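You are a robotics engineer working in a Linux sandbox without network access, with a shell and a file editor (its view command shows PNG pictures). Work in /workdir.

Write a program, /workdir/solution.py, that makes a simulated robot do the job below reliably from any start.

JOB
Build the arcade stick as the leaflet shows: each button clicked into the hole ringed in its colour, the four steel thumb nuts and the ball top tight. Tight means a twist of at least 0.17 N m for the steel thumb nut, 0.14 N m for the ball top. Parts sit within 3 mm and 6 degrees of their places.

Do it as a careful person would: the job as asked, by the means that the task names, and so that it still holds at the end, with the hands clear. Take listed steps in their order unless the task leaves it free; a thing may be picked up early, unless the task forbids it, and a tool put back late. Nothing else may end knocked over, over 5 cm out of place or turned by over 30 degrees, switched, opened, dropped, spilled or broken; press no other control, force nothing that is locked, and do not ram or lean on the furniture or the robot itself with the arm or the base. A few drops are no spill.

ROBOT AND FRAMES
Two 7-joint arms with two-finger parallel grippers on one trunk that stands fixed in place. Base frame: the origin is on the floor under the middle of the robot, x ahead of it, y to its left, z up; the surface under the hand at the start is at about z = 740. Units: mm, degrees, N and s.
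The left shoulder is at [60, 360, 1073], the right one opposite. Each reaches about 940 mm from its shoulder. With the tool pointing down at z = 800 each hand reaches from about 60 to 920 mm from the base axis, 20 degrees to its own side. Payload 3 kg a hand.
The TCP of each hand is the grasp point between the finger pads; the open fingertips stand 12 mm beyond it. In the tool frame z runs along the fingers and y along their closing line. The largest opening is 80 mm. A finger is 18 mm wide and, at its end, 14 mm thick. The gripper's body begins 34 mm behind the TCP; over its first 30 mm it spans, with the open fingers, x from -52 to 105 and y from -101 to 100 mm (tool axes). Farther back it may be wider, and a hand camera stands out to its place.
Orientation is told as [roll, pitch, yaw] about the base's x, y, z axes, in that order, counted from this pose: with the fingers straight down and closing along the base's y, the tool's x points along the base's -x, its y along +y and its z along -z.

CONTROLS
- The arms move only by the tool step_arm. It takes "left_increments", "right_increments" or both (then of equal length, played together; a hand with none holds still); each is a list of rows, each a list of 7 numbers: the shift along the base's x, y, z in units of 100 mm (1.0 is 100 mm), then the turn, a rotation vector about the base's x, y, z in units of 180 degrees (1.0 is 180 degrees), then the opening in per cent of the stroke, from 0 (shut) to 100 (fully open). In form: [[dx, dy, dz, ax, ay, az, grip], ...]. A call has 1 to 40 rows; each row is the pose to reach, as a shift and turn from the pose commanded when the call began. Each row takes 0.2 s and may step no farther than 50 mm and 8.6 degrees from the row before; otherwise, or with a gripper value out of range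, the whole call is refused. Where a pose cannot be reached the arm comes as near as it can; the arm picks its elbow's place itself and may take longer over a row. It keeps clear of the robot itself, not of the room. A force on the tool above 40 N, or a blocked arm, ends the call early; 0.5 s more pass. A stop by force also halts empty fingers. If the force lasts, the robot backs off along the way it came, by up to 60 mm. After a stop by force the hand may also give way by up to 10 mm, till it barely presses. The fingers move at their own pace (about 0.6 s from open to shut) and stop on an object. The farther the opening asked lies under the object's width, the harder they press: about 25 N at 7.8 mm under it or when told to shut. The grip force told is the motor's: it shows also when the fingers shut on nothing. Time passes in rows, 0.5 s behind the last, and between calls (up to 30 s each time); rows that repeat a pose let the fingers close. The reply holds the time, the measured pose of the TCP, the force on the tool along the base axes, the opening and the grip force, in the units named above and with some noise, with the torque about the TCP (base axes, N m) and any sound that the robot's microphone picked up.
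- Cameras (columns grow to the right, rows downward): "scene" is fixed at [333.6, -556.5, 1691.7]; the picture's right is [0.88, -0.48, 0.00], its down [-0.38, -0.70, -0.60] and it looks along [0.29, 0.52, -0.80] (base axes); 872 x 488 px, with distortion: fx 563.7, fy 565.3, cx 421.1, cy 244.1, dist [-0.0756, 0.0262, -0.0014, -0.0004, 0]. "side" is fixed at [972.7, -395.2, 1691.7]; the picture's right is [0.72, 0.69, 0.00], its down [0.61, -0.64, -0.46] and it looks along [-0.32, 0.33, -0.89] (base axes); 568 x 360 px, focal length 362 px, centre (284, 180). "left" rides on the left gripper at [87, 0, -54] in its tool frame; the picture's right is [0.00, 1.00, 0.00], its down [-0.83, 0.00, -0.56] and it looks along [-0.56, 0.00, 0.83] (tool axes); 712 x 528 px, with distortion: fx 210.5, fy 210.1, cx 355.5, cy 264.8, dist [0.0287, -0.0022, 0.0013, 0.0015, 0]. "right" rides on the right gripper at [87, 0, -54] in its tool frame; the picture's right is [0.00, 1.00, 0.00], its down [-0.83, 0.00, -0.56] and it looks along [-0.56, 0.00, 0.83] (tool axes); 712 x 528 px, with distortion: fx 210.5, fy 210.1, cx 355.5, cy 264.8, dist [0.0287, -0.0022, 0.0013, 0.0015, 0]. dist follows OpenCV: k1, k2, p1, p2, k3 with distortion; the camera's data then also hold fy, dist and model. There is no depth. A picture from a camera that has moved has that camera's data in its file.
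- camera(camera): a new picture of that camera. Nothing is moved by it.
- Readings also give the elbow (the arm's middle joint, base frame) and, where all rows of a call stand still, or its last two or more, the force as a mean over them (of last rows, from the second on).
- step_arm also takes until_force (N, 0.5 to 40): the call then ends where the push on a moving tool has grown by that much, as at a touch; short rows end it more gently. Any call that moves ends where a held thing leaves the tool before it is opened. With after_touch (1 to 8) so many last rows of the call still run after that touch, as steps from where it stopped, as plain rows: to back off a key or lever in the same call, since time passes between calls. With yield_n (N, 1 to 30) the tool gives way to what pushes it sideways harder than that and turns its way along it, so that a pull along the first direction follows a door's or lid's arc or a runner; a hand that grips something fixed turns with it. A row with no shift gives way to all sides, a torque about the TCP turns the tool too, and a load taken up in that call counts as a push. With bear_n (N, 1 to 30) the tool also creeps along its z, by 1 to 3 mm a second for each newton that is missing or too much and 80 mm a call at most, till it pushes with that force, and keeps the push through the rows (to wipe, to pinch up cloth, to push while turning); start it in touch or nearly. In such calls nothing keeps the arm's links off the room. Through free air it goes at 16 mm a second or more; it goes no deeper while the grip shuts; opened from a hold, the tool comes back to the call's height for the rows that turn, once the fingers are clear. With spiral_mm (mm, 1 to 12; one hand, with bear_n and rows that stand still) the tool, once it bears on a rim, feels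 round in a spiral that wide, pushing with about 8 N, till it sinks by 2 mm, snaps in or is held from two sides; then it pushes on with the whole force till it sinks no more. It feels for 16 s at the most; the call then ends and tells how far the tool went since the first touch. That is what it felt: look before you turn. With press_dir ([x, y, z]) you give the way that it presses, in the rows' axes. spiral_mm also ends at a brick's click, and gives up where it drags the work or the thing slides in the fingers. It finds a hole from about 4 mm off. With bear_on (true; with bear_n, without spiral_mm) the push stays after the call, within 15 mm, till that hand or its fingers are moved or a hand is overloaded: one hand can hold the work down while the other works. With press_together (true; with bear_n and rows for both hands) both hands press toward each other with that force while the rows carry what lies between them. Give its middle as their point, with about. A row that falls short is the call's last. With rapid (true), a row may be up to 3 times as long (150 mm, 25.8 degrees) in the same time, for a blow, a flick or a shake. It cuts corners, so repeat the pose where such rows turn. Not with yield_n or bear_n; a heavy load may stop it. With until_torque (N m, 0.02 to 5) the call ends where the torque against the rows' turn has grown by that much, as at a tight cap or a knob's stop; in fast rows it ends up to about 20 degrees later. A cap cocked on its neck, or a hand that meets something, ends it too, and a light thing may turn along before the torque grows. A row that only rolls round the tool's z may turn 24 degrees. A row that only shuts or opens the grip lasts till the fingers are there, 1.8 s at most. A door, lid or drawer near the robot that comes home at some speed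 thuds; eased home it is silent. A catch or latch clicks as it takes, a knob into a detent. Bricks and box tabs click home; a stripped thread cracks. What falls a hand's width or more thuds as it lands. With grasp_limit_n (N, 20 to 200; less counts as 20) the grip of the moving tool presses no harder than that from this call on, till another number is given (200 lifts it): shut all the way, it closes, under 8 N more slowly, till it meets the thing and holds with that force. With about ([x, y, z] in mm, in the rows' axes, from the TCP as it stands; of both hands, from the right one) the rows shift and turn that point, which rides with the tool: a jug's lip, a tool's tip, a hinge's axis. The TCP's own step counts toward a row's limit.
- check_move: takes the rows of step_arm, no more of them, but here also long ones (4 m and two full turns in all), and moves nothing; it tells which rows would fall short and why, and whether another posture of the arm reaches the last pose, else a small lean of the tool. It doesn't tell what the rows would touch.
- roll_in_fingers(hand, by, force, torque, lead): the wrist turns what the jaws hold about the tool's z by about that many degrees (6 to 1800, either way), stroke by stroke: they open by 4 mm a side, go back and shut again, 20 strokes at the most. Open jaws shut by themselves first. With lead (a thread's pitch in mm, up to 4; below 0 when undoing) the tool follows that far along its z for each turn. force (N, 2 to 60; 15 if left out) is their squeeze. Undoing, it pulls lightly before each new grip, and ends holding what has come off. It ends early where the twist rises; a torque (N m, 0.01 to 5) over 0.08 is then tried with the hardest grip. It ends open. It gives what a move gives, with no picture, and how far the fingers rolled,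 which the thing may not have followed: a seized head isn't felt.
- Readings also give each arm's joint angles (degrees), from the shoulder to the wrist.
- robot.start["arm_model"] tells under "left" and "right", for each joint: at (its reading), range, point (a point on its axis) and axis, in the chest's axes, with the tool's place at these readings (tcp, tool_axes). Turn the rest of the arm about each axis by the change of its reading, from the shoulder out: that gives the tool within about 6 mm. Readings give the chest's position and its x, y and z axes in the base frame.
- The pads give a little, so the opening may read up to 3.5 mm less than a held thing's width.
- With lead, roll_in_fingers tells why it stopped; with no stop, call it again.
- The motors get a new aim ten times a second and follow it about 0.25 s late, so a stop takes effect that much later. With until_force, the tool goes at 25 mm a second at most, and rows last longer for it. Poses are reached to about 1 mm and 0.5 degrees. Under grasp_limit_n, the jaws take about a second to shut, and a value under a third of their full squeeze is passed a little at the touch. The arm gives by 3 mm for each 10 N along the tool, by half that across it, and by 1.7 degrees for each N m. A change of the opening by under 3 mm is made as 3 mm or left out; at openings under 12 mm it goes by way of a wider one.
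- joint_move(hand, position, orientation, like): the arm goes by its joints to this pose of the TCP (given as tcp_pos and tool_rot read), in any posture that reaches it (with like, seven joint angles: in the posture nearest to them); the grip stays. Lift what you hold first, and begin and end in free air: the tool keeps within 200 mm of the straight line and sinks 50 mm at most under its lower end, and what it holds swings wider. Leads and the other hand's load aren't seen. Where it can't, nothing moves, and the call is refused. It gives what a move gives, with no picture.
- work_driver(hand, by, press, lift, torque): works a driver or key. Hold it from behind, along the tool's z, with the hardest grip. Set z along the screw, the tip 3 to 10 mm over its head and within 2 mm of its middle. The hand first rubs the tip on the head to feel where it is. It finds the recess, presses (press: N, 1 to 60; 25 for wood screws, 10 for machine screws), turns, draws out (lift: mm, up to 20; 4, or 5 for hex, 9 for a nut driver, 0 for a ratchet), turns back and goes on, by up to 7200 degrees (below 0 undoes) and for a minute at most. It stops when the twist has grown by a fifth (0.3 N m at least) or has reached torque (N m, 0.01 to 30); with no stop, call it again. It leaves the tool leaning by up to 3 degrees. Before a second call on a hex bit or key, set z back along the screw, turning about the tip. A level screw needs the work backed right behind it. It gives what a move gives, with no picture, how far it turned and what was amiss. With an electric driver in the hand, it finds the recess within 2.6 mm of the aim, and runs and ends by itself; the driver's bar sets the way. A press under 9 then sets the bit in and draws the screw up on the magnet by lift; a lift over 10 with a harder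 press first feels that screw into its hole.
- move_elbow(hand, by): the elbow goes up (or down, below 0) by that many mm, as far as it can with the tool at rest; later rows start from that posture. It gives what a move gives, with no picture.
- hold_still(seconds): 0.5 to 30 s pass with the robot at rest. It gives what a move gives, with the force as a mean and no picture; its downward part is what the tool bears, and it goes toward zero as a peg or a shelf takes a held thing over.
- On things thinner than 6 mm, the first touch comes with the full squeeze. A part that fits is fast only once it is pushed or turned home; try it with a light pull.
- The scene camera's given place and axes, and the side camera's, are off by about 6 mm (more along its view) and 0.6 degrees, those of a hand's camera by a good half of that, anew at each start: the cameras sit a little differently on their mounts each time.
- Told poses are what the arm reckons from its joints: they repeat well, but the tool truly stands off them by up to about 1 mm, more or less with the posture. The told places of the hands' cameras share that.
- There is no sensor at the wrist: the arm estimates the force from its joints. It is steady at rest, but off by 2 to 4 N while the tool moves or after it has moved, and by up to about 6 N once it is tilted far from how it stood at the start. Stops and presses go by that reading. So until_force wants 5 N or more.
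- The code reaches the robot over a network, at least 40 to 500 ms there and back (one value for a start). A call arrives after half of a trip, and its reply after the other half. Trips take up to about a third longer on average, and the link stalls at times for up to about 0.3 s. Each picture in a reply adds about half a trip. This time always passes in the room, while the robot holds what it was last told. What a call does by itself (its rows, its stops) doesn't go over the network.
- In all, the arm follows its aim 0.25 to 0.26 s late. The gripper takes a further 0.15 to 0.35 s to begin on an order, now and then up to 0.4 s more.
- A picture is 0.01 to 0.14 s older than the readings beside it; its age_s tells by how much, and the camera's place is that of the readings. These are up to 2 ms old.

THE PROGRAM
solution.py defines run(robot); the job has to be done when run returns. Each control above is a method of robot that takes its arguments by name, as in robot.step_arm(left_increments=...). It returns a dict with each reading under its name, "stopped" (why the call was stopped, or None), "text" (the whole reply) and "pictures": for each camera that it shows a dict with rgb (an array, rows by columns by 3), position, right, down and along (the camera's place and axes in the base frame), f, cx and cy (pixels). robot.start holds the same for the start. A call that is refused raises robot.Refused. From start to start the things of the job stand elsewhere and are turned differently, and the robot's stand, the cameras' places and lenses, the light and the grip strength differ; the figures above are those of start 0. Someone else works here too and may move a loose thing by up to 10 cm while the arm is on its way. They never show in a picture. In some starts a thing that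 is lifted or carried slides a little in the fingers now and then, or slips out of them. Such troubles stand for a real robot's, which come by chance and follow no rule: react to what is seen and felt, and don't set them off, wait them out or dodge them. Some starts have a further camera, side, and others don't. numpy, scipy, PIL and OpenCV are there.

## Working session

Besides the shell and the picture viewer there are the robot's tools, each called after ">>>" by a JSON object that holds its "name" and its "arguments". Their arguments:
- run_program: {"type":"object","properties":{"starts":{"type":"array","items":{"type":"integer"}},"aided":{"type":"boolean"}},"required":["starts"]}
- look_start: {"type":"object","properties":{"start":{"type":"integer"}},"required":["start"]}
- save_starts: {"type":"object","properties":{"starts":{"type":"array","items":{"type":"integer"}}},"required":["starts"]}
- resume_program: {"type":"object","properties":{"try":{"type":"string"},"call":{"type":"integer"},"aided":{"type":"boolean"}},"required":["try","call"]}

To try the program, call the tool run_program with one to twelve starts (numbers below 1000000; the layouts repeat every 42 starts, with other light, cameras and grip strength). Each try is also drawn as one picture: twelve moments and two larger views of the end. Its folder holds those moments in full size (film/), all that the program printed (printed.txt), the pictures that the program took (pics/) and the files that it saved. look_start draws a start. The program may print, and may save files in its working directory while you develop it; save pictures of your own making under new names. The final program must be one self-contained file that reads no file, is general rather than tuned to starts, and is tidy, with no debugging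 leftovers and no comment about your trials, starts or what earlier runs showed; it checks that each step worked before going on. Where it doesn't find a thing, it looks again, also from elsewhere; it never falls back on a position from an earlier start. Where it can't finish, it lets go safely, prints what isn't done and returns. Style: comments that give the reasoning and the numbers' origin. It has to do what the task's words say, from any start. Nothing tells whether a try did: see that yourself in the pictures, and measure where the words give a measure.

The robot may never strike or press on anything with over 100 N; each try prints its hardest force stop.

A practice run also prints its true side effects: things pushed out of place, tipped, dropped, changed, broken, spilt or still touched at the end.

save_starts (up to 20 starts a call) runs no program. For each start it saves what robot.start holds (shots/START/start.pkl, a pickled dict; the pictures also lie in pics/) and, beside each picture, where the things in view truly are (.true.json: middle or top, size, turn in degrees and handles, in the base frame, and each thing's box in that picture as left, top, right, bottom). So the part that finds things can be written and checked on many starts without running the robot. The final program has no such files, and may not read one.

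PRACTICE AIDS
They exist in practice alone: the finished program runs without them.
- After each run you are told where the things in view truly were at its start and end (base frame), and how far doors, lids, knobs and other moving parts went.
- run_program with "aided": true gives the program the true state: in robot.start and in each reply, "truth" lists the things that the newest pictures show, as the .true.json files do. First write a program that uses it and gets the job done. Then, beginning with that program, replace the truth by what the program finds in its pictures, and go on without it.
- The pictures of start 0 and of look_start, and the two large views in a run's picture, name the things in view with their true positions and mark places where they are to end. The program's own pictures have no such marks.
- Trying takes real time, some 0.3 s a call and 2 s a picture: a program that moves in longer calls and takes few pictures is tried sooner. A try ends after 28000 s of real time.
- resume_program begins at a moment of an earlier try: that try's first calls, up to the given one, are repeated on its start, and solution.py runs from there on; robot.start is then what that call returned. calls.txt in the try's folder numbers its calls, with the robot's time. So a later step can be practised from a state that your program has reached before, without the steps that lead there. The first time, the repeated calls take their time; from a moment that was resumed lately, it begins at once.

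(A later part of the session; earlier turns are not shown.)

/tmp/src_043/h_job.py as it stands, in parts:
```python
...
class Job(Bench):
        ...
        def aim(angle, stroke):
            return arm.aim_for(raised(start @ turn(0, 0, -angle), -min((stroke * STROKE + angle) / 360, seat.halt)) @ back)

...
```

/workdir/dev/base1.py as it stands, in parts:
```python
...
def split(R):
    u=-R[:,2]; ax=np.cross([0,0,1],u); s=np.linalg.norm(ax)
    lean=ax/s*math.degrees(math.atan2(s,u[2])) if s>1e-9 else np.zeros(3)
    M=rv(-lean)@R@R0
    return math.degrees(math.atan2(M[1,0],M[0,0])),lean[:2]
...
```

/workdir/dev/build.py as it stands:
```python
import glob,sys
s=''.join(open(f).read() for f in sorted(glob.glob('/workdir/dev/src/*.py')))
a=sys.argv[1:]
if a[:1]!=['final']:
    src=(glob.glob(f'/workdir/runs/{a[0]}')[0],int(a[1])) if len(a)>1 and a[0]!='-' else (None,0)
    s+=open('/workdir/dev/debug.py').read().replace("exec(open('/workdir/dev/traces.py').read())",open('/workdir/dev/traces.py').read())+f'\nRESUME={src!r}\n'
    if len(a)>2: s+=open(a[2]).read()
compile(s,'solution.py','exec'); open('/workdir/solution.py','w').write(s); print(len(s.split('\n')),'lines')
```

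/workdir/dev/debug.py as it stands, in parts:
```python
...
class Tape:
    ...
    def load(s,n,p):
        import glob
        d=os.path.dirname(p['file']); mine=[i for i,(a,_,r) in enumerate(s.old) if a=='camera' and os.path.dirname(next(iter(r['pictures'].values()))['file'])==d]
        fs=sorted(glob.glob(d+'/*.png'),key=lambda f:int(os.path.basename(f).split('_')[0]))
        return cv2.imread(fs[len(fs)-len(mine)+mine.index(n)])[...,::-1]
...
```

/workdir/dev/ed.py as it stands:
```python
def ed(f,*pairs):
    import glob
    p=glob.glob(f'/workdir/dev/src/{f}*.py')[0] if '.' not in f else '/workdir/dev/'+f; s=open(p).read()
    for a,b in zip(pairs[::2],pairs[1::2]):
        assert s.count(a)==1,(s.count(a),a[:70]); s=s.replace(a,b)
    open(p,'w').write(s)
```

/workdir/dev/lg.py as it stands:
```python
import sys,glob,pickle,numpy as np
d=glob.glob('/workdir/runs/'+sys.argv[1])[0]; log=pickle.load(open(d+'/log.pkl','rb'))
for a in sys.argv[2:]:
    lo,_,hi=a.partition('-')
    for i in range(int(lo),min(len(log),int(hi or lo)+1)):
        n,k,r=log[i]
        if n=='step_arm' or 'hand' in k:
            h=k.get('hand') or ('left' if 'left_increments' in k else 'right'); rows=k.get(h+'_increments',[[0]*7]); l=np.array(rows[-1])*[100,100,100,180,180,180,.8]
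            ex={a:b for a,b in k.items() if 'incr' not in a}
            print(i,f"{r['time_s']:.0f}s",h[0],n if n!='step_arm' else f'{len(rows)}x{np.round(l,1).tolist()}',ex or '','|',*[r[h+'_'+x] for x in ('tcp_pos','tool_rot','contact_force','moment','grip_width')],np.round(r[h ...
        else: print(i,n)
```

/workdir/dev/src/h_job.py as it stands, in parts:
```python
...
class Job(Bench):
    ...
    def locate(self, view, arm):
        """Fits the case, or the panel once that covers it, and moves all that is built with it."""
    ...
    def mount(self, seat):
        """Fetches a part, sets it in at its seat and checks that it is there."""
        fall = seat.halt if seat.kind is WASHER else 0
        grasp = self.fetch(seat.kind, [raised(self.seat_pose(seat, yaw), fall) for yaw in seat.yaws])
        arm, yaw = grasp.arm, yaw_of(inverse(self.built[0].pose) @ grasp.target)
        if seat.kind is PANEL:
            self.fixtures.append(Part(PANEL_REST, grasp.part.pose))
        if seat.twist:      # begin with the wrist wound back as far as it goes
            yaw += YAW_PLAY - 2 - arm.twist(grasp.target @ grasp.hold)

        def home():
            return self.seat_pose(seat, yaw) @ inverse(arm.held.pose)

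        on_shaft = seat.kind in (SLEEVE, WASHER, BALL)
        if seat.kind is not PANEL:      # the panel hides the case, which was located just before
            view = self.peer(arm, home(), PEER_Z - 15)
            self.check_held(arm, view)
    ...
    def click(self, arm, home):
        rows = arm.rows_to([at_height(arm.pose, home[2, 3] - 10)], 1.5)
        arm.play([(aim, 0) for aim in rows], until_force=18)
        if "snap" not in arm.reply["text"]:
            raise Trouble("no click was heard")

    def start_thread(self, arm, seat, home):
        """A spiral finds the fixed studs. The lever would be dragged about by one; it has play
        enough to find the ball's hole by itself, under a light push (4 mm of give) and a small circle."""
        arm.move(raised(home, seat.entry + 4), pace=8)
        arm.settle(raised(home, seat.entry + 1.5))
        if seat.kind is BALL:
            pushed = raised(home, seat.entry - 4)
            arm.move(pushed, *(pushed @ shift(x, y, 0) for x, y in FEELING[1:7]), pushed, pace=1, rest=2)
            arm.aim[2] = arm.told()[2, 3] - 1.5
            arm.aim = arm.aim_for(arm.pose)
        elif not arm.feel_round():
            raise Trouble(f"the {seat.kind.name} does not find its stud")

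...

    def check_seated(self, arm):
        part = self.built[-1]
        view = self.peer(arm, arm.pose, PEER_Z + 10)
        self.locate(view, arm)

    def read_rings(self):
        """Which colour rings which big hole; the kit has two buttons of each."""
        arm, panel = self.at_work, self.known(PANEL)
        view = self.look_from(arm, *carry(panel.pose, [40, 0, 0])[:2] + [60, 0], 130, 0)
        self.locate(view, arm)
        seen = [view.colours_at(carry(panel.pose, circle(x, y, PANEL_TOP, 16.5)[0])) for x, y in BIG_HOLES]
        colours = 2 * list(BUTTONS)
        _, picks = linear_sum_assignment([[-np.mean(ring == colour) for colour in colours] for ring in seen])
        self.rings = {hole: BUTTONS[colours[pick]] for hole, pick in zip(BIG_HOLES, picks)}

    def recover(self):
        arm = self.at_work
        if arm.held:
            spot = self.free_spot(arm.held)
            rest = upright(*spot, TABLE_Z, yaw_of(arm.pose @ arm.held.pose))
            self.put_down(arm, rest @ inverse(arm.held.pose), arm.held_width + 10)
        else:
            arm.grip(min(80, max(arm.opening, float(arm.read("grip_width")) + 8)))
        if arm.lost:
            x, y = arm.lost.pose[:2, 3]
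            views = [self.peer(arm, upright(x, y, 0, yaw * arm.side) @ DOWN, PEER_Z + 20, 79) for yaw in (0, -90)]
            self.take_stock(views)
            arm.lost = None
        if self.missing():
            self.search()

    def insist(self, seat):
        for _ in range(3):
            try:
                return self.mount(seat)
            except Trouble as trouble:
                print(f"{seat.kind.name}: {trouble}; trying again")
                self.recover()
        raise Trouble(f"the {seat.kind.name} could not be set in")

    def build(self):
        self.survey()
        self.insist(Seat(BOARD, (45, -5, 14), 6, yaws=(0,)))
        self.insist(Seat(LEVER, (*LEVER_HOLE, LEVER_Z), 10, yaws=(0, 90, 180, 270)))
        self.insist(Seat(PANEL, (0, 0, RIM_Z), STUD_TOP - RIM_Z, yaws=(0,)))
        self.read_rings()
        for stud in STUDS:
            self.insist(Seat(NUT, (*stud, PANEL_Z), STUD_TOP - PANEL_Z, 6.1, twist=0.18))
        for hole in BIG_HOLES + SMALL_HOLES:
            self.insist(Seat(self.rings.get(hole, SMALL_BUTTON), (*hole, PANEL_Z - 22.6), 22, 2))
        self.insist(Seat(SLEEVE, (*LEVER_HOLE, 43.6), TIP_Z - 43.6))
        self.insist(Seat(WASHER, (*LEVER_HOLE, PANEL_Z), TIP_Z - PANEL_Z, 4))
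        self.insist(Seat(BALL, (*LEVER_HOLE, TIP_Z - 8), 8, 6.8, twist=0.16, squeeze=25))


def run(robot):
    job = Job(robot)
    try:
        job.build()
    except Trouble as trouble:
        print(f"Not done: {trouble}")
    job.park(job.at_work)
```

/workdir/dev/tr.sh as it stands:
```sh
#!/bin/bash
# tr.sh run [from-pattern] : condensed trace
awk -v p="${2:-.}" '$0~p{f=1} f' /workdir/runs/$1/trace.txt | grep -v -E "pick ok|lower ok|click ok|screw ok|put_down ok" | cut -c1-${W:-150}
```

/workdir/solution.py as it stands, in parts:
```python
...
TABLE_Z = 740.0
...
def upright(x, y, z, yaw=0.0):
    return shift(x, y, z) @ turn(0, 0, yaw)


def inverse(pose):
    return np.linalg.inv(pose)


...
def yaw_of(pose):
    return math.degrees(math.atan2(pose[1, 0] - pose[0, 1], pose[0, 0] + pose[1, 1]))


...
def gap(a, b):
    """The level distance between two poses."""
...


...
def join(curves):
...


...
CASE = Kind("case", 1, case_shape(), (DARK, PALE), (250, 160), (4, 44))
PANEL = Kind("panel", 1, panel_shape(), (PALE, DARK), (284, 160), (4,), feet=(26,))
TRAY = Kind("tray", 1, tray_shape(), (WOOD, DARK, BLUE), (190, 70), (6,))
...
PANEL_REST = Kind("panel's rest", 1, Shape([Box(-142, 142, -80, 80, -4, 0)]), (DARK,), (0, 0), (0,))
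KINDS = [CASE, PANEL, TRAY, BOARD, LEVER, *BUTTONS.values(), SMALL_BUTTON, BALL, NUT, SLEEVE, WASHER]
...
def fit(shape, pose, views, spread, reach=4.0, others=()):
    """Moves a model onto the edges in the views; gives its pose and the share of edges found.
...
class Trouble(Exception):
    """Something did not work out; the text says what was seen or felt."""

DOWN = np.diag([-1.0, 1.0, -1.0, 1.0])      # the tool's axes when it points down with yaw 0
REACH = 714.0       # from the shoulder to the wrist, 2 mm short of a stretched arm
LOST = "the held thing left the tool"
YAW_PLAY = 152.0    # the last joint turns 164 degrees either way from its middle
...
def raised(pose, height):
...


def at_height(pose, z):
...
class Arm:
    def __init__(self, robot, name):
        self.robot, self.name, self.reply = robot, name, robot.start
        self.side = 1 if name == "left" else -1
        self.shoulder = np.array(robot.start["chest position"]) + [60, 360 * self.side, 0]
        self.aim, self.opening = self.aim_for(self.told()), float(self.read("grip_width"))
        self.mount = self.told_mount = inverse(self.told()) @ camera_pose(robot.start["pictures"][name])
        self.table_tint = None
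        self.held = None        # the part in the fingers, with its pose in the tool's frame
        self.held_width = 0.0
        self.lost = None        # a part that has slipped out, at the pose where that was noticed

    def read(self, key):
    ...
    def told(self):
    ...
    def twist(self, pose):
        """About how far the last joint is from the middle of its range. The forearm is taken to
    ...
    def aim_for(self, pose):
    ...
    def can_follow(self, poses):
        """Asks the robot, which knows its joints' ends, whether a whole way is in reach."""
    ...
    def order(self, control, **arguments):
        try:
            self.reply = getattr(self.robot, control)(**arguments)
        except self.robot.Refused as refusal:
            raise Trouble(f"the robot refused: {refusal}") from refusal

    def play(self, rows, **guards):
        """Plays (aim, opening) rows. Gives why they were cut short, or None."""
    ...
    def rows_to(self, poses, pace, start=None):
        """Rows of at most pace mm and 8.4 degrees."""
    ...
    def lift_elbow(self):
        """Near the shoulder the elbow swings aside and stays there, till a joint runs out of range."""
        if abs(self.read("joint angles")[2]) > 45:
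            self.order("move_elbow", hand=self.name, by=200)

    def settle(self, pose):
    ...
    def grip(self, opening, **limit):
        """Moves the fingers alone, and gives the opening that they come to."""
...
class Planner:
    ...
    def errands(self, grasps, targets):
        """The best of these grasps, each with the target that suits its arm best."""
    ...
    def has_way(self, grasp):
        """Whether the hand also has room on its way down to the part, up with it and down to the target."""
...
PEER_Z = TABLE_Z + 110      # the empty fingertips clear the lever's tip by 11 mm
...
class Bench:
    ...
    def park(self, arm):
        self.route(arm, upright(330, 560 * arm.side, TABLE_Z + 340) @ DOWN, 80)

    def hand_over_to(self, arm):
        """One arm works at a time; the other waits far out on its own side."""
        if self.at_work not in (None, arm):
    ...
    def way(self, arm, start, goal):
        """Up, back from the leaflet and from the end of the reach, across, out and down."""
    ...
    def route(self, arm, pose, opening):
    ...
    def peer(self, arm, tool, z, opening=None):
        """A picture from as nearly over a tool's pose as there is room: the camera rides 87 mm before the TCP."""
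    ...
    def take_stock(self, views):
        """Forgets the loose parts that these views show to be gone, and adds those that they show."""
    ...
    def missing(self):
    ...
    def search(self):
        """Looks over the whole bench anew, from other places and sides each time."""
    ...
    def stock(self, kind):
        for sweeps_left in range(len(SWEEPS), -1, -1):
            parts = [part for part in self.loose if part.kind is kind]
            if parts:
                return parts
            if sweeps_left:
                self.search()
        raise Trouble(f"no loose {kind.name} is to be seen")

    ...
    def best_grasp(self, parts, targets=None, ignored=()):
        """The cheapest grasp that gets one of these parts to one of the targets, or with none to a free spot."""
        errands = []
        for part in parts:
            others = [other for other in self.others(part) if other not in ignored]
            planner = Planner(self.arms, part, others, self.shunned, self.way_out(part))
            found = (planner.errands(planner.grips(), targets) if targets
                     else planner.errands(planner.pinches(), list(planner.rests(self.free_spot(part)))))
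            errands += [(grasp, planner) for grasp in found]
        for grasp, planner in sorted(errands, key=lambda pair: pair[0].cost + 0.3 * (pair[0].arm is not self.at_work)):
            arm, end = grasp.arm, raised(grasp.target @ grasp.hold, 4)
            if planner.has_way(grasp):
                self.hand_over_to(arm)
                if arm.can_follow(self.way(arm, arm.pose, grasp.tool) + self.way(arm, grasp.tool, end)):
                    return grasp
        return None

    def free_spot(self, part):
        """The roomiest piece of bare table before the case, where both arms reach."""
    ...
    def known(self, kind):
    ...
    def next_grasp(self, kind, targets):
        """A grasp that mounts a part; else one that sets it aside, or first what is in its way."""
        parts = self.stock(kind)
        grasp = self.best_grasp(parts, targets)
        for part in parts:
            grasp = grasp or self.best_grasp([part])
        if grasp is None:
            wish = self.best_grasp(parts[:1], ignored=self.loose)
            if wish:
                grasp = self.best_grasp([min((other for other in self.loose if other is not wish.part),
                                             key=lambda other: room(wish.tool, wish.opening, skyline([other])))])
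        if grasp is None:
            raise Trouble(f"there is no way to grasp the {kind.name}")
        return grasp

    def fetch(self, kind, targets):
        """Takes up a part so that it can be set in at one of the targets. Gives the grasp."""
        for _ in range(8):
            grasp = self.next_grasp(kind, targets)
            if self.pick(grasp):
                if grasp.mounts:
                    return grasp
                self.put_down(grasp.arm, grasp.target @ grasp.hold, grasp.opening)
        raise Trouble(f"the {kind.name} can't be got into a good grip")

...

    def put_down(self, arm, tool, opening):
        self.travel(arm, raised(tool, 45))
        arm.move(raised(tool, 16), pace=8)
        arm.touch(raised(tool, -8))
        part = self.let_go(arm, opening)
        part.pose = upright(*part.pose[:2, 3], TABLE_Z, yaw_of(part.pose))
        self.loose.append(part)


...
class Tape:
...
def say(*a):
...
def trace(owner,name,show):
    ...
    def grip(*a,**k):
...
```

```bash
cd /workdir/dev; python3 lg.py 043_start8 683-687 711-724 | cut -c1-260; python3 lg.py 043_start8 817-821 | cut -c1-260
```

```text
683 1180s r 2x[0.2, -0.2, 0.0, -0.0, -0.0, -0.0, 0.0]  | [564.6, 18.4, 831.4] [0.2, 0.4, 14.8] [-1.9, 0.6, -0.3] [-0.01, -0.28, 0.23] 22.7 [-108, -41, 142, 107, 36, 45, 0] 
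684 1184s r 14x[0.0, 0.0, -28.0, -0.0, 0.0, -0.0, 0.0] {'until_force': 6.0} | [565.3, 18.3, 807.1] [0.2, 0.4, 14.8] [-2.3, -1.2, 1.6] [0.18, -0.24, 0.14] 22.7 [-109, -44, 144, 106, 38, 43, -2]  hand): the force on the tool changed by as mu
685 1186s r 3x[-0.5, -0.1, -4.2, -0.1, -0.2, 0.1, 0.0] {'until_force': 6.0} | [565.2, 18.3, 807.1] [0.2, 0.2, 14.8] [-2.0, -0.7, 1.7] [0.07, -0.16, 0.16] 22.7 [-109, -44, 143, 106, 38, 43, -2] hand): the force on the tool changed by as muc
686 1188s r 9x[0.0, 0.0, -12.2, -0.0, -0.0, 0.0, 0.0] {'until_force': 18} | [565.0, 18.4, 805.9] [0.1, 0.1, 14.8] [-2.6, -0.1, 1.6] [0.02, -0.21, 0.1] 22.7 [-109, -44, 143, 106, 38, 43, -2] hand): the force on the tool changed by as muc heard: snap
687 1189s r 4x[0.0, 0.0, 0.5, 0.0, 0.0, 0.0, 30.0]  | [565.2, 18.1, 806.0] [0.1, 0.1, 14.8] [-2.6, -0.1, -0.8] [0.07, -0.26, 0.14] 29.8 [-109, -44, 143, 106, 38, 43, -2] 
711 1223s r 2x[0.0, 0.0, -15.8, -0.0, 0.0, -0.0, 0.0]  | [614.7, -19.2, 829.9] [0.1, 0.2, 104.8] [-1.9, 2.3, -0.5] [-0.19, -0.19, 0.1] 22.7 [-116, -44, 144, 102, 35, 46, -94] 
712 1224s r 2x[0.0, 0.0, 0.0, -0.0, 0.0, 0.0, 0.0]  | [614.9, -19.3, 830.2] [0.1, 0.2, 104.8] [-1.8, 1.8, -0.6] [-0.12, -0.13, 0.14] 22.7 [-116, -44, 143, 102, 35, 46, -94] 
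713 1225s r 2x[-0.3, 0.1, 0.0, 0.0, 0.0, -0.0, 0.0]  | [614.9, -19.3, 830.2] [0.1, 0.2, 104.8] [-1.7, 1.9, -0.7] [-0.11, -0.12, 0.14] 22.7 [-116, -44, 143, 102, 35, 46, -94] 
714 1228s r 14x[0.0, 0.0, -28.0, 0.0, 0.0, -0.0, 0.0] {'until_force': 6.0} | [614.8, -18.7, 807.3] [0.1, 0.2, 104.8] [-1.8, -0.5, 1.2] [0.12, -0.04, 0.3] 22.7 [-116, -46, 145, 101, 36, 44, -95]  hand): the force on the tool changed by as mu
715 1230s r 3x[-0.2, -0.5, -4.8, 0.2, -0.1, 0.2, 0.0] {'until_force': 6.0} | [614.3, -18.9, 806.1] [-0.4, 0.1, 105.0] [-3.8, 0.1, -1.5] [0.11, -0.36, 0.48] 22.7 [-116, -46, 145, 102, 37, 44, -95] hand): the force on the tool changed by as muc heard: snap
716 1231s r 2x[0.3, -0.3, -3.6, -0.1, 0.3, -0.0, 0.0] {'until_force': 6.0} | [614.4, -18.9, 806.1] [-0.2, 0.1, 105.0] [-3.4, -0.1, -0.2] [0.07, -0.16, 0.33] 22.7 [-116, -46, 145, 102, 37, 44, -95] hand): the force on the tool changed by as muc
717 1233s r 8x[0.0, 0.0, -11.6, 0.0, -0.0, 0.0, 0.0] {'until_force': 18} | [614.4, -18.9, 806.1] [-0.2, 0.1, 105.0] [-3.0, -0.2, 0.4] [0.05, -0.18, 0.33] 22.7 [-116, -46, 144, 102, 37, 44, -96] hand): the force on the tool changed by as muc
718 1235s r 4x[0.0, 0.0, 25.0, 0.0, -0.0, 0.0, 0.0]  | [617.3, -18.9, 841.3] [-0.6, -0.1, 105.0] [-2.2, -0.4, 1.5] [0.03, -0.02, -0.06] 22.9 [-114, -43, 142, 102, 35, 47, -95]  heard: pop
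719 1236s r move_elbow {'hand': 'right', 'by': 200} | [614.7, -19.1, 830.6] [0.0, 0.2, 105.1] [-1.5, 0.5, -0.8] [0.04, -0.04, 0.11] 22.7 [-126, -39, 156, 103, 22, 42, -87] 
720 1240s r 16x[-249.8, 99.8, -8.4, -0.0, 0.1, -0.0, 0.0]  | [365.4, 80.6, 822.6] [0.1, 0.2, 105.1] [-0.7, 1.3, -0.6] [-0.28, 0.07, 0.25] 22.6 [-86, -29, 144, 128, 32, 32, -72] 
721 1241s r 4x[0.0, 0.0, -29.0, 0.0, 0.0, -0.0, 0.0]  | [365.0, 80.4, 793.3] [0.0, 0.2, 105.2] [-3.2, 0.0, -0.4] [0.02, -0.33, 0.17] 22.6 [-87, -34, 145, 127, 38, 30, -76] 
722 1245s r 24x[0.0, 0.0, -24.0, 0.0, 0.0, -0.0, 0.0] {'until_force': 6.0} | [364.9, 80.8, 779.9] [0.0, 0.2, 105.2] [-1.1, 1.1, 0.0] [-0.2, -0.1, 0.14] 22.6 [-86, -36, 146, 126, 41, 30, -78]  hand): the force on the tool changed by as mu
723 1246s r 11x[-0.3, 0.1, -10.2, 0.1, -0.0, -0.2, 0.0] {'until_force': 6.0} | [365.0, 80.8, 779.9] [0.1, 0.2, 105.1] [-1.2, 0.1, 0.0] [-0.21, -0.13, 0.15] 22.6 [-86, -36, 146, 126, 41, 30, -78] hand): the force on the tool changed by as muc
724 1248s r 4x[0.0, 0.0, 0.5, 0.0, 0.0, 0.0, 32.7]  | [365.0, 80.8, 779.9] [0.1, 0.2, 105.1] [-1.2, 0.4, -0.6] [-0.2, -0.13, 0.14] 32.6 [-86, -36, 146, 126, 41, 30, -78] 
817 1372s r 6x[0.3, -0.7, -11.5, 0.1, -0.1, 0.2, 0.0] {'until_force': 6.0} | [617.5, -65.7, 813.5] [0.2, 0.1, 89.5] [-1.2, 2.6, -1.4] [-0.28, -0.07, 0.06] 22.7 [-119, -43, 144, 107, 36, 43, -84] hand): the force on the tool changed by as muc
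818 1374s r 6x[0.2, -0.9, -10.1, 0.2, -0.1, 0.2, 0.0] {'until_force': 6.0} | [617.5, -65.8, 810.6] [0.2, 0.1, 89.5] [-2.6, 0.2, -2.2] [0.0, -0.36, 0.17] 22.7 [-119, -43, 144, 106, 36, 42, -84] hand): the force on the tool changed by as muc
819 1375s r 4x[0.2, -0.8, -7.2, 0.2, -0.1, 0.2, 0.0] {'until_force': 6.0} | [617.5, -65.8, 810.4] [0.2, 0.1, 89.5] [-2.6, 1.7, -0.7] [-0.05, -0.14, 0.25] 22.7 [-119, -43, 144, 106, 36, 42, -84] hand): the force on the tool changed by as muc
820 1377s r 11x[0.0, 0.0, -15.0, -0.0, 0.0, -0.0, 0.0] {'until_force': 18} | [617.0, -65.4, 805.8] [0.1, -0.5, 90.0] [-4.8, 0.8, 0.4] [0.11, -0.02, 0.27] 22.7 [-119, -44, 145, 107, 37, 42, -85]  hand): the force on the tool changed by as mu heard: snap
821 1379s r 4x[0.0, 0.0, 0.5, 0.0, 0.0, 0.0, 30.0]  | [617.7, -66.8, 805.9] [0.1, -0.5, 90.0] [-2.6, 0.7, -0.2] [0.11, 0.01, 0.28] 29.8 [-119, -44, 145, 107, 37, 42, -86] 
```

```bash
cd /workdir/dev; python3 lg.py 043_start2 329-338 | cut -c1-220; W=330 ./tr.sh 043_start2 "recover done" | sed -n '1,3p;15,32p' | cut -c1-330; grep -c can_follow ../runs/043_start*/trace.txt ../runs/040_start*/trace.txt;  grep -c lift_elbow ../runs/043_start*/trace.txt
```

```text
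329 624s l 3x[0.0, 0.0, 10.0, 0.0, -0.0, -0.0, 0.0]  | [663.4, 213.8, 819.3] [-0.1, -0.1, 91.1] [2.3, -0.2, -1.2] [0.03, 0.2, 0.05] 20.9 [39, 37, -26, 110, 25, 38, 89] 
330 625s l 1x[0.0, 0.0, 1.9, 0.0, -0.0, -0.0, 0.0]  | [663.5, 213.9, 821.1] [-0.1, -0.1, 91.1] [2.2, -0.5, -1.3] [0.11, 0.2, 0.05] 20.9 [39, 37, -26, 110, 25, 38, 89] 
331 634s l 40x[-270.2, -248.5, -22.6, -0.1, 0.0, 33.5, 0.0]  | [393.0, -35.2, 798.2] [0.1, 0.1, 125.0] [2.7, -1.7, -0.2] [0.16, 0.32, 0.0] 20.9 [10, 31, 36, 131, -38, 29, -158] 
332 636s l 6x[-27.7, -25.5, -0.0, 0.0, 0.0, -33.5, 0.0]  | [365.2, -60.6, 798.1] [-0.1, 0.1, 91.3] [0.3, -1.5, -1.1] [0.27, 0.18, 0.12] 20.9 [8, 34, 42, 130, -45, 32, -183] 
333 638s l 4x[0.0, 0.0, -29.0, 0.0, -0.0, -0.0, 0.0]  | [364.9, -60.8, 769.3] [-0.1, 0.1, 91.3] [2.3, 1.7, -0.3] [-0.15, 0.32, 0.02] 20.9 [11, 38, 38, 128, -50, 30, -181] 
334 643s l 24x[0.0, 0.0, -24.0, 0.0, -0.0, -0.0, 0.0] {'until_force': 6.0} | [365.2, -60.8, 753.2] [-0.1, 0.1, 91.3] [0.8, -2.6, 0.3] [0.23, 0.01, 0.05] 20.9 [13, 40, 36, 127, -52, 29, -179] hand): the force on the tool 
335 644s l 8x[0.2, 0.5, -7.9, 0.1, 0.1, -0.3, 0.0] {'until_force': 6.0} | [365.2, -60.7, 753.2] [-0.1, 0.1, 91.3] [0.9, -2.6, 0.6] [0.24, 0.02, 0.05] 20.9 [13, 40, 36, 127, -52, 29, -179] and): the force on the tool chan
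336 646s l 4x[0.0, 0.0, 0.5, -0.0, -0.0, 0.0, 31.3]  | [365.2, -60.8, 753.2] [-0.1, 0.1, 91.3] [0.8, -2.9, 0.3] [0.22, 0.03, 0.05] 30.8 [13, 40, 36, 127, -52, 29, -179] 
337 check_move
338 check_move
336 646s recover done
337 646s can_follow NO left hand would fall short: row 17, 18, 19, 20, 21, 22, 23 (row 17: joint 7 at its end (1 is at the shoulder); short by 
338 646s can_follow NO left hand would fall short: row 13, 14, 15, 16, 17, 18, 19, 20, 21, 22, 23, 24 (row 13: joint 7 at its end (1 is at the 
350 646s can_follow NO left hand would fall short: row 14, 15, 16, 17, 18, 19, 20, 21, 22, 23, 24, 25, 26, 27, 28, 29, 30 (row 14: joint 2, 7 a
351 646s can_follow NO left hand would fall short: row 18, 19, 20, 21, 22, 23, 24 (row 18: joint 2, 7 at its end (1 is at the shoulder); short 
352 646s can_follow NO left hand would fall short: row 18, 19, 20, 21, 22, 23 (row 18: joint 7 at its end (1 is at the shoulder); short by 14.0
353 646s can_follow NO left hand would fall short: row 13, 14, 15, 16, 17, 18, 19, 20, 21, 22, 23, 24, 25, 26, 27, 28, 29, 30 (row 13: joint 7 
354 646s can_follow NO left hand would fall short: row 13, 14, 15, 16, 17, 18, 19, 20, 21, 22, 23, 24, 25, 26, 27, 28, 29, 30, 31 (row 13: join
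355 646s can_follow NO left hand would fall short: row 18, 19, 20, 21, 22, 23 (row 18: joint 2, 7 at its end (1 is at the shoulder); short by 1
356 646s can_follow NO left hand would fall short: row 13, 14, 15, 16, 17, 18, 19, 20, 21, 22, 23, 24, 25, 26, 27, 28, 29, 30, 31, 32 (row 13: 
357 646s can_follow NO left hand would fall short: row 18, 19, 20, 21, 22, 23 (row 18: joint 7 at its end (1 is at the shoulder); short by 11.0
357 646s best_grasp thumb nut mounting=True none
360 670s best_grasp thumb nut mounting=False right cost 1.2 w21.2 at (650.5,-342.1,754.4) y51.9 t0.8 to (445.7,-59.5,754.5) y51.9 t0.8
362 674s follow (650.1,-342.4,739.9) y-0.0 t0.0 0.99 True
364 678s follow (650.0,-342.3,740.4) y-0.0 t0.0 0.71 True
366 682s touch left 0.1 (650.0,-341.6,754.9) y51.9 t0.8 F[0.4 1.4 0.3]  
373 698s touch left 8.3 (445.8,-59.9,754.8) y51.9 t1.0 F[1.3 0.9 1.9] stop 
377 707s best_grasp thumb nut mounting=True left cost 1.4 w21.3 at (365.1,-60.4,753.2) y-103.5 t0.0 to (662.0,213.0,802.3) y-14.9 t0.0
379 713s follow (365.7,-61.5,739.9) y151.5 t0.0 0.99 True
381 717s follow (365.7,-61.5,740.0) y151.5 t0.0 0.49 True
383 722s touch left -0.6 (365.3,-61.6,752.6) y-103.7 t0.3 F[ 0.8 -0.1  1.5]  
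../runs/043_start2/trace.txt:21
../runs/043_start5/trace.txt:0
../runs/043_start6/trace.txt:0
../runs/043_start8/trace.txt:20
../runs/040_start2/trace.txt:2
../runs/040_start5/trace.txt:1
../runs/040_start6/trace.txt:0
../runs/040_start8/trace.txt:0
../runs/043_start2/trace.txt:11
../runs/043_start5/trace.txt:2
../runs/043_start6/trace.txt:1
../runs/043_start8/trace.txt:62
```

```bash
cd /workdir/dev; python3 - <<'EOF'
import pickle
log=pickle.load(open('/workdir/runs/043_start8/log.pkl','rb'))
print(list(log[686][2].keys())); print(log[686][2].get('heard'))
import collections
print(collections.Counter(l for _,_,r in log for l in r['text'].split('\n') if 'heard' in l))
EOF
```

```text
['stopped', 'text', 'time_s', 'left_tcp_pos', 'left_tool_rot', 'left_contact_force', 'left_moment', 'left_grip_width', 'left_finger_force', 'left_joint angles', 'left_elbow', 'right_tcp_pos', 'right_tool_rot', 'right_contact_force', 'right_moment', 'right_grip_width', 'right_finger_force', 'right_joint angles', 'right_elbow', "right joints allow a turn about the tool's z of", 'chest position', 'chest axes', 'heard', 'stopped in row 8 (right hand)', 'pictures']
snap
Counter({'heard: snap': 11, 'heard: pop': 1})
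```

```bash
cd /workdir/dev; python3 - <<'EOF'
from ed import ed
ed('e','''        self.lost = None  ''','''        self.heard = ""         # the sounds since this was last cleared
        self.lost = None  ''',
'''            raise Trouble(f"the robot refused: {refusal}") from refusal
''','''            raise Trouble(f"the robot refused: {refusal}") from refusal
        self.heard += f" {self.reply.get('heard', '')}"
''',
'''        if abs(self.read("joint angles")[2]) > 45:
            self.order("move_elbow", hand=self.name, by=200)
''','''        if 45 < abs(self.read("joint angles")[2]) < 110:
            self.order("move_elbow", hand=self.name, by=200)

    def is_wound_up(self):
        """Passing its upright, the upper arm may go half round between the first and the third joint."""
        return max(np.abs(self.read("joint angles")[[0, 2]])) > 100

    def unwind(self):
        """Takes the posture nearest to the first one; the hand swings wide, so it needs free air."""
        self.order("joint_move", hand=self.name, position=self.read("tcp_pos").tolist(),
                   orientation=self.read("tool_rot").tolist(), like=list(self.robot.start[f"{self.name}_joint angles"]))
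        self.aim = self.aim_for(self.told())
''')
ed('g','''        self.route(arm, upright(330, 560 * arm.side, TABLE_Z + 340) @ DOWN, 80)
''','''        self.route(arm, upright(330, 560 * arm.side, TABLE_Z + 340) @ DOWN, 80)
        if arm.is_wound_up():
            arm.unwind()
''',
'''        for grasp, planner in sorted(errands, key=lambda pair: pair[0].cost + 0.3 * (pair[0].arm is not self.at_work)):
            arm, end = grasp.arm, raised(grasp.target @ grasp.hold, 4)
            if planner.has_way(grasp):
                self.hand_over_to(arm)
                if arm.can_follow(self.way(arm, arm.pose, grasp.tool) + self.way(arm, grasp.tool, end)):
                    return grasp
        return None
''','''        errands.sort(key=lambda pair: pair[0].cost + 0.3 * (pair[0].arm is not self.at_work))
        for count, grasp in enumerate(grasp for grasp, planner in errands if planner.has_way(grasp)):
            arm, end = grasp.arm, raised(grasp.target @ grasp.hold, 4)
            self.hand_over_to(arm)
            if count == 2 or arm.is_wound_up():     # the posture that the arm is in may be what hinders it
                self.park(arm)
            if arm.can_follow(self.way(arm, arm.pose, grasp.tool) + self.way(arm, grasp.tool, end)):
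                return grasp
        return None
''',
'''                self.put_down(grasp.arm, grasp.target @ grasp.hold, grasp.opening)
''','''                self.put_down(grasp.arm, grasp.target @ grasp.hold, grasp.opening)
''',
'''    def put_down(self, arm, tool, opening):
''','''    def put_down(self, arm, tool, opening, foot=TABLE_Z):
''',
'''        part.pose = upright(*part.pose[:2, 3], TABLE_Z, yaw_of(part.pose))
        self.loose.append(part)''','''        part.pose = upright(*part.pose[:2, 3], foot, yaw_of(part.pose))
        self.loose.append(part)

    def unload(self, arm):
        """Empties the hand without harm: the panel goes back on its rest, anything else to a free spot."""
        rest = self.known(PANEL_REST)
        if arm.held is None:
            arm.grip(min(80, max(arm.opening, float(arm.read("grip_width")) + 8)))
        elif arm.held.kind is PANEL and rest:
            self.fixtures.remove(rest)
            self.put_down(arm, rest.pose @ inverse(arm.held.pose), arm.held_width + 10, rest.pose[2, 3])
        else:
            spot = self.free_spot(arm.held)
            tools = [upright(*spot, TABLE_Z, yaw) @ inverse(arm.held.pose) for yaw in range(0, 360, 30)]
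            self.put_down(arm, min(tools, key=lambda tool: abs(arm.twist(tool))), arm.held_width + 10)''')
s=open('src/h_job.py').read()
a=s.index('    def check_seated'); b=s.index('    def read_rings')
s=s[:a]+'''    def shows_seated(self, view, part):
        """Whether a part's edges are seen within 3 mm and 6 degrees of its place."""
        screens = [other for other in self.built if other is not part]
        pose, found = fit(part.shape, part.pose, [view], (2, 2, 0.3, 0, 0, 3 if part.kind.size[1] else 0), 5, screens)
        say('seated', part.kind.name, round(found, 2), (pose - part.pose)[:3, 3], round(yaw_of(inverse(part.pose) @ pose), 1))
        return found > 0.3 and gap(pose, part.pose) < 3 and abs(yaw_of(inverse(part.pose) @ pose)) < 6

    def check_seated(self, arm):
        """Looks at the part that was just set in. If it isn't seen there, it may have fallen off."""
        part, tool = self.built[-1], arm.pose
        for height in (10, 35):
            view = self.peer(arm, tool, PEER_Z + height)
            self.locate(view, arm)
            if self.shows_seated(view, part):
                return
        self.built.remove(part)
        self.search()
        if part.kind not in self.missing():
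            raise Trouble(f"the {part.kind.name} has not stayed in its place")
        self.built.append(part)
        self.doubts.append(f"a {part.kind.name} was felt to go in, but is not clearly seen in its place")

'''+s[b:]
a=s.index('    def recover'); b=s.index('    def build')
s=s[:a]+'''    def recover(self):
        """Empties the hand, and finds again what has fallen or was moved."""
        arm = self.at_work
        self.unload(arm)
        if arm.lost:
            (x, y), arm.lost = arm.lost.pose[:2, 3], None
            self.take_stock([self.peer(arm, upright(x, y, 0, yaw * arm.side) @ DOWN, PEER_Z + 20, 79) for yaw in (0, -90)])
        if self.missing():
            self.search()

    def insist(self, seat):
        """Mounts a part; after a trouble it tidies up and tries again."""
        for attempt in range(6):
            try:
                if attempt:
                    self.recover()
                return self.mount(seat)
            except Missing:
                raise
            except Trouble as trouble:
                print(f"{seat.kind.name}: {trouble}")
        raise Trouble(f"the {seat.kind.name} could not be set in")

'''+s[b:]
a=s.index('def run(')
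s=s[:a]+'''    def withdraw(self):
        """Ends with empty hands, out of the way."""
        for step in (self.unload, self.park) if self.at_work else ():
            try:
                step(self.at_work)
            except Trouble as trouble:
                print(f"While withdrawing: {trouble}")

    def undone(self):
        counts = {kind: kind.count - sum(part.kind is kind for part in self.built) for kind in KINDS if kind not in (CASE, TRAY)}
        return [f"{count} x {kind.name}" for kind, count in counts.items() if count]


def run(robot):
    job = Job(robot)
    try:
        job.build()
    except Trouble as trouble:
        print(f"Stopped: {trouble}.")
    job.withdraw()
    for doubt in job.doubts:
        print(f"Not sure: {doubt}.")
    print(f"Not done, still to be set in: {', '.join(job.undone())}." if job.undone() else "The arcade stick is built.")
'''
open('src/h_job.py','w').write(s)
ed('h','''            arm.aim[2] = arm.told()[2, 3] - 1.5
            arm.aim = arm.aim_for(arm.pose)
''','',
'''        rows = arm.rows_to([at_height(arm.pose, home[2, 3] - 10)], 1.5)
        arm.play([(aim, 0) for aim in rows], until_force=18)
        if "snap" not in arm.reply["text"]:
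            raise Trouble("no click was heard")
''','''        """Pushes a button home. Its catches take at about 10 N, so the touch before may have done it."""
        for force in (18, 28):
            arm.play([(aim, 0) for aim in arm.rows_to([at_height(arm.pose, home[2, 3] - 12)], 1.5)], until_force=force)
            if "snap" in arm.heard:
                return
        raise Trouble("no click was heard")
''','''        if seat.twist:
            self.start_thread''','''        arm.heard = ""
        if seat.twist:
            self.start_thread''','6.8, twist=0.16','6.5, twist=0.16')
ed('e','''

DOWN = np.diag''','''

class Missing(Trouble):
    """A part is not to be found or not to be had; another try would not help."""


DOWN = np.diag''')
ed('g','raise Trouble(f"no loose','raise Missing(f"no loose','raise Trouble(f"there is no way to grasp','raise Missing(f"there is no way to grasp')
s=open('traces.py').read()+'''
trace(Arm,'unwind',lambda r,a:str(a.read('joint angles').round()))
trace(Bench,'search',lambda r,a:'done')
'''
open('traces.py','w').write(s)
EOF
python3 build.py; python3 -m pyflakes /workdir/solution.py 2>/dev/null | head
```

```text
1864 lines
```

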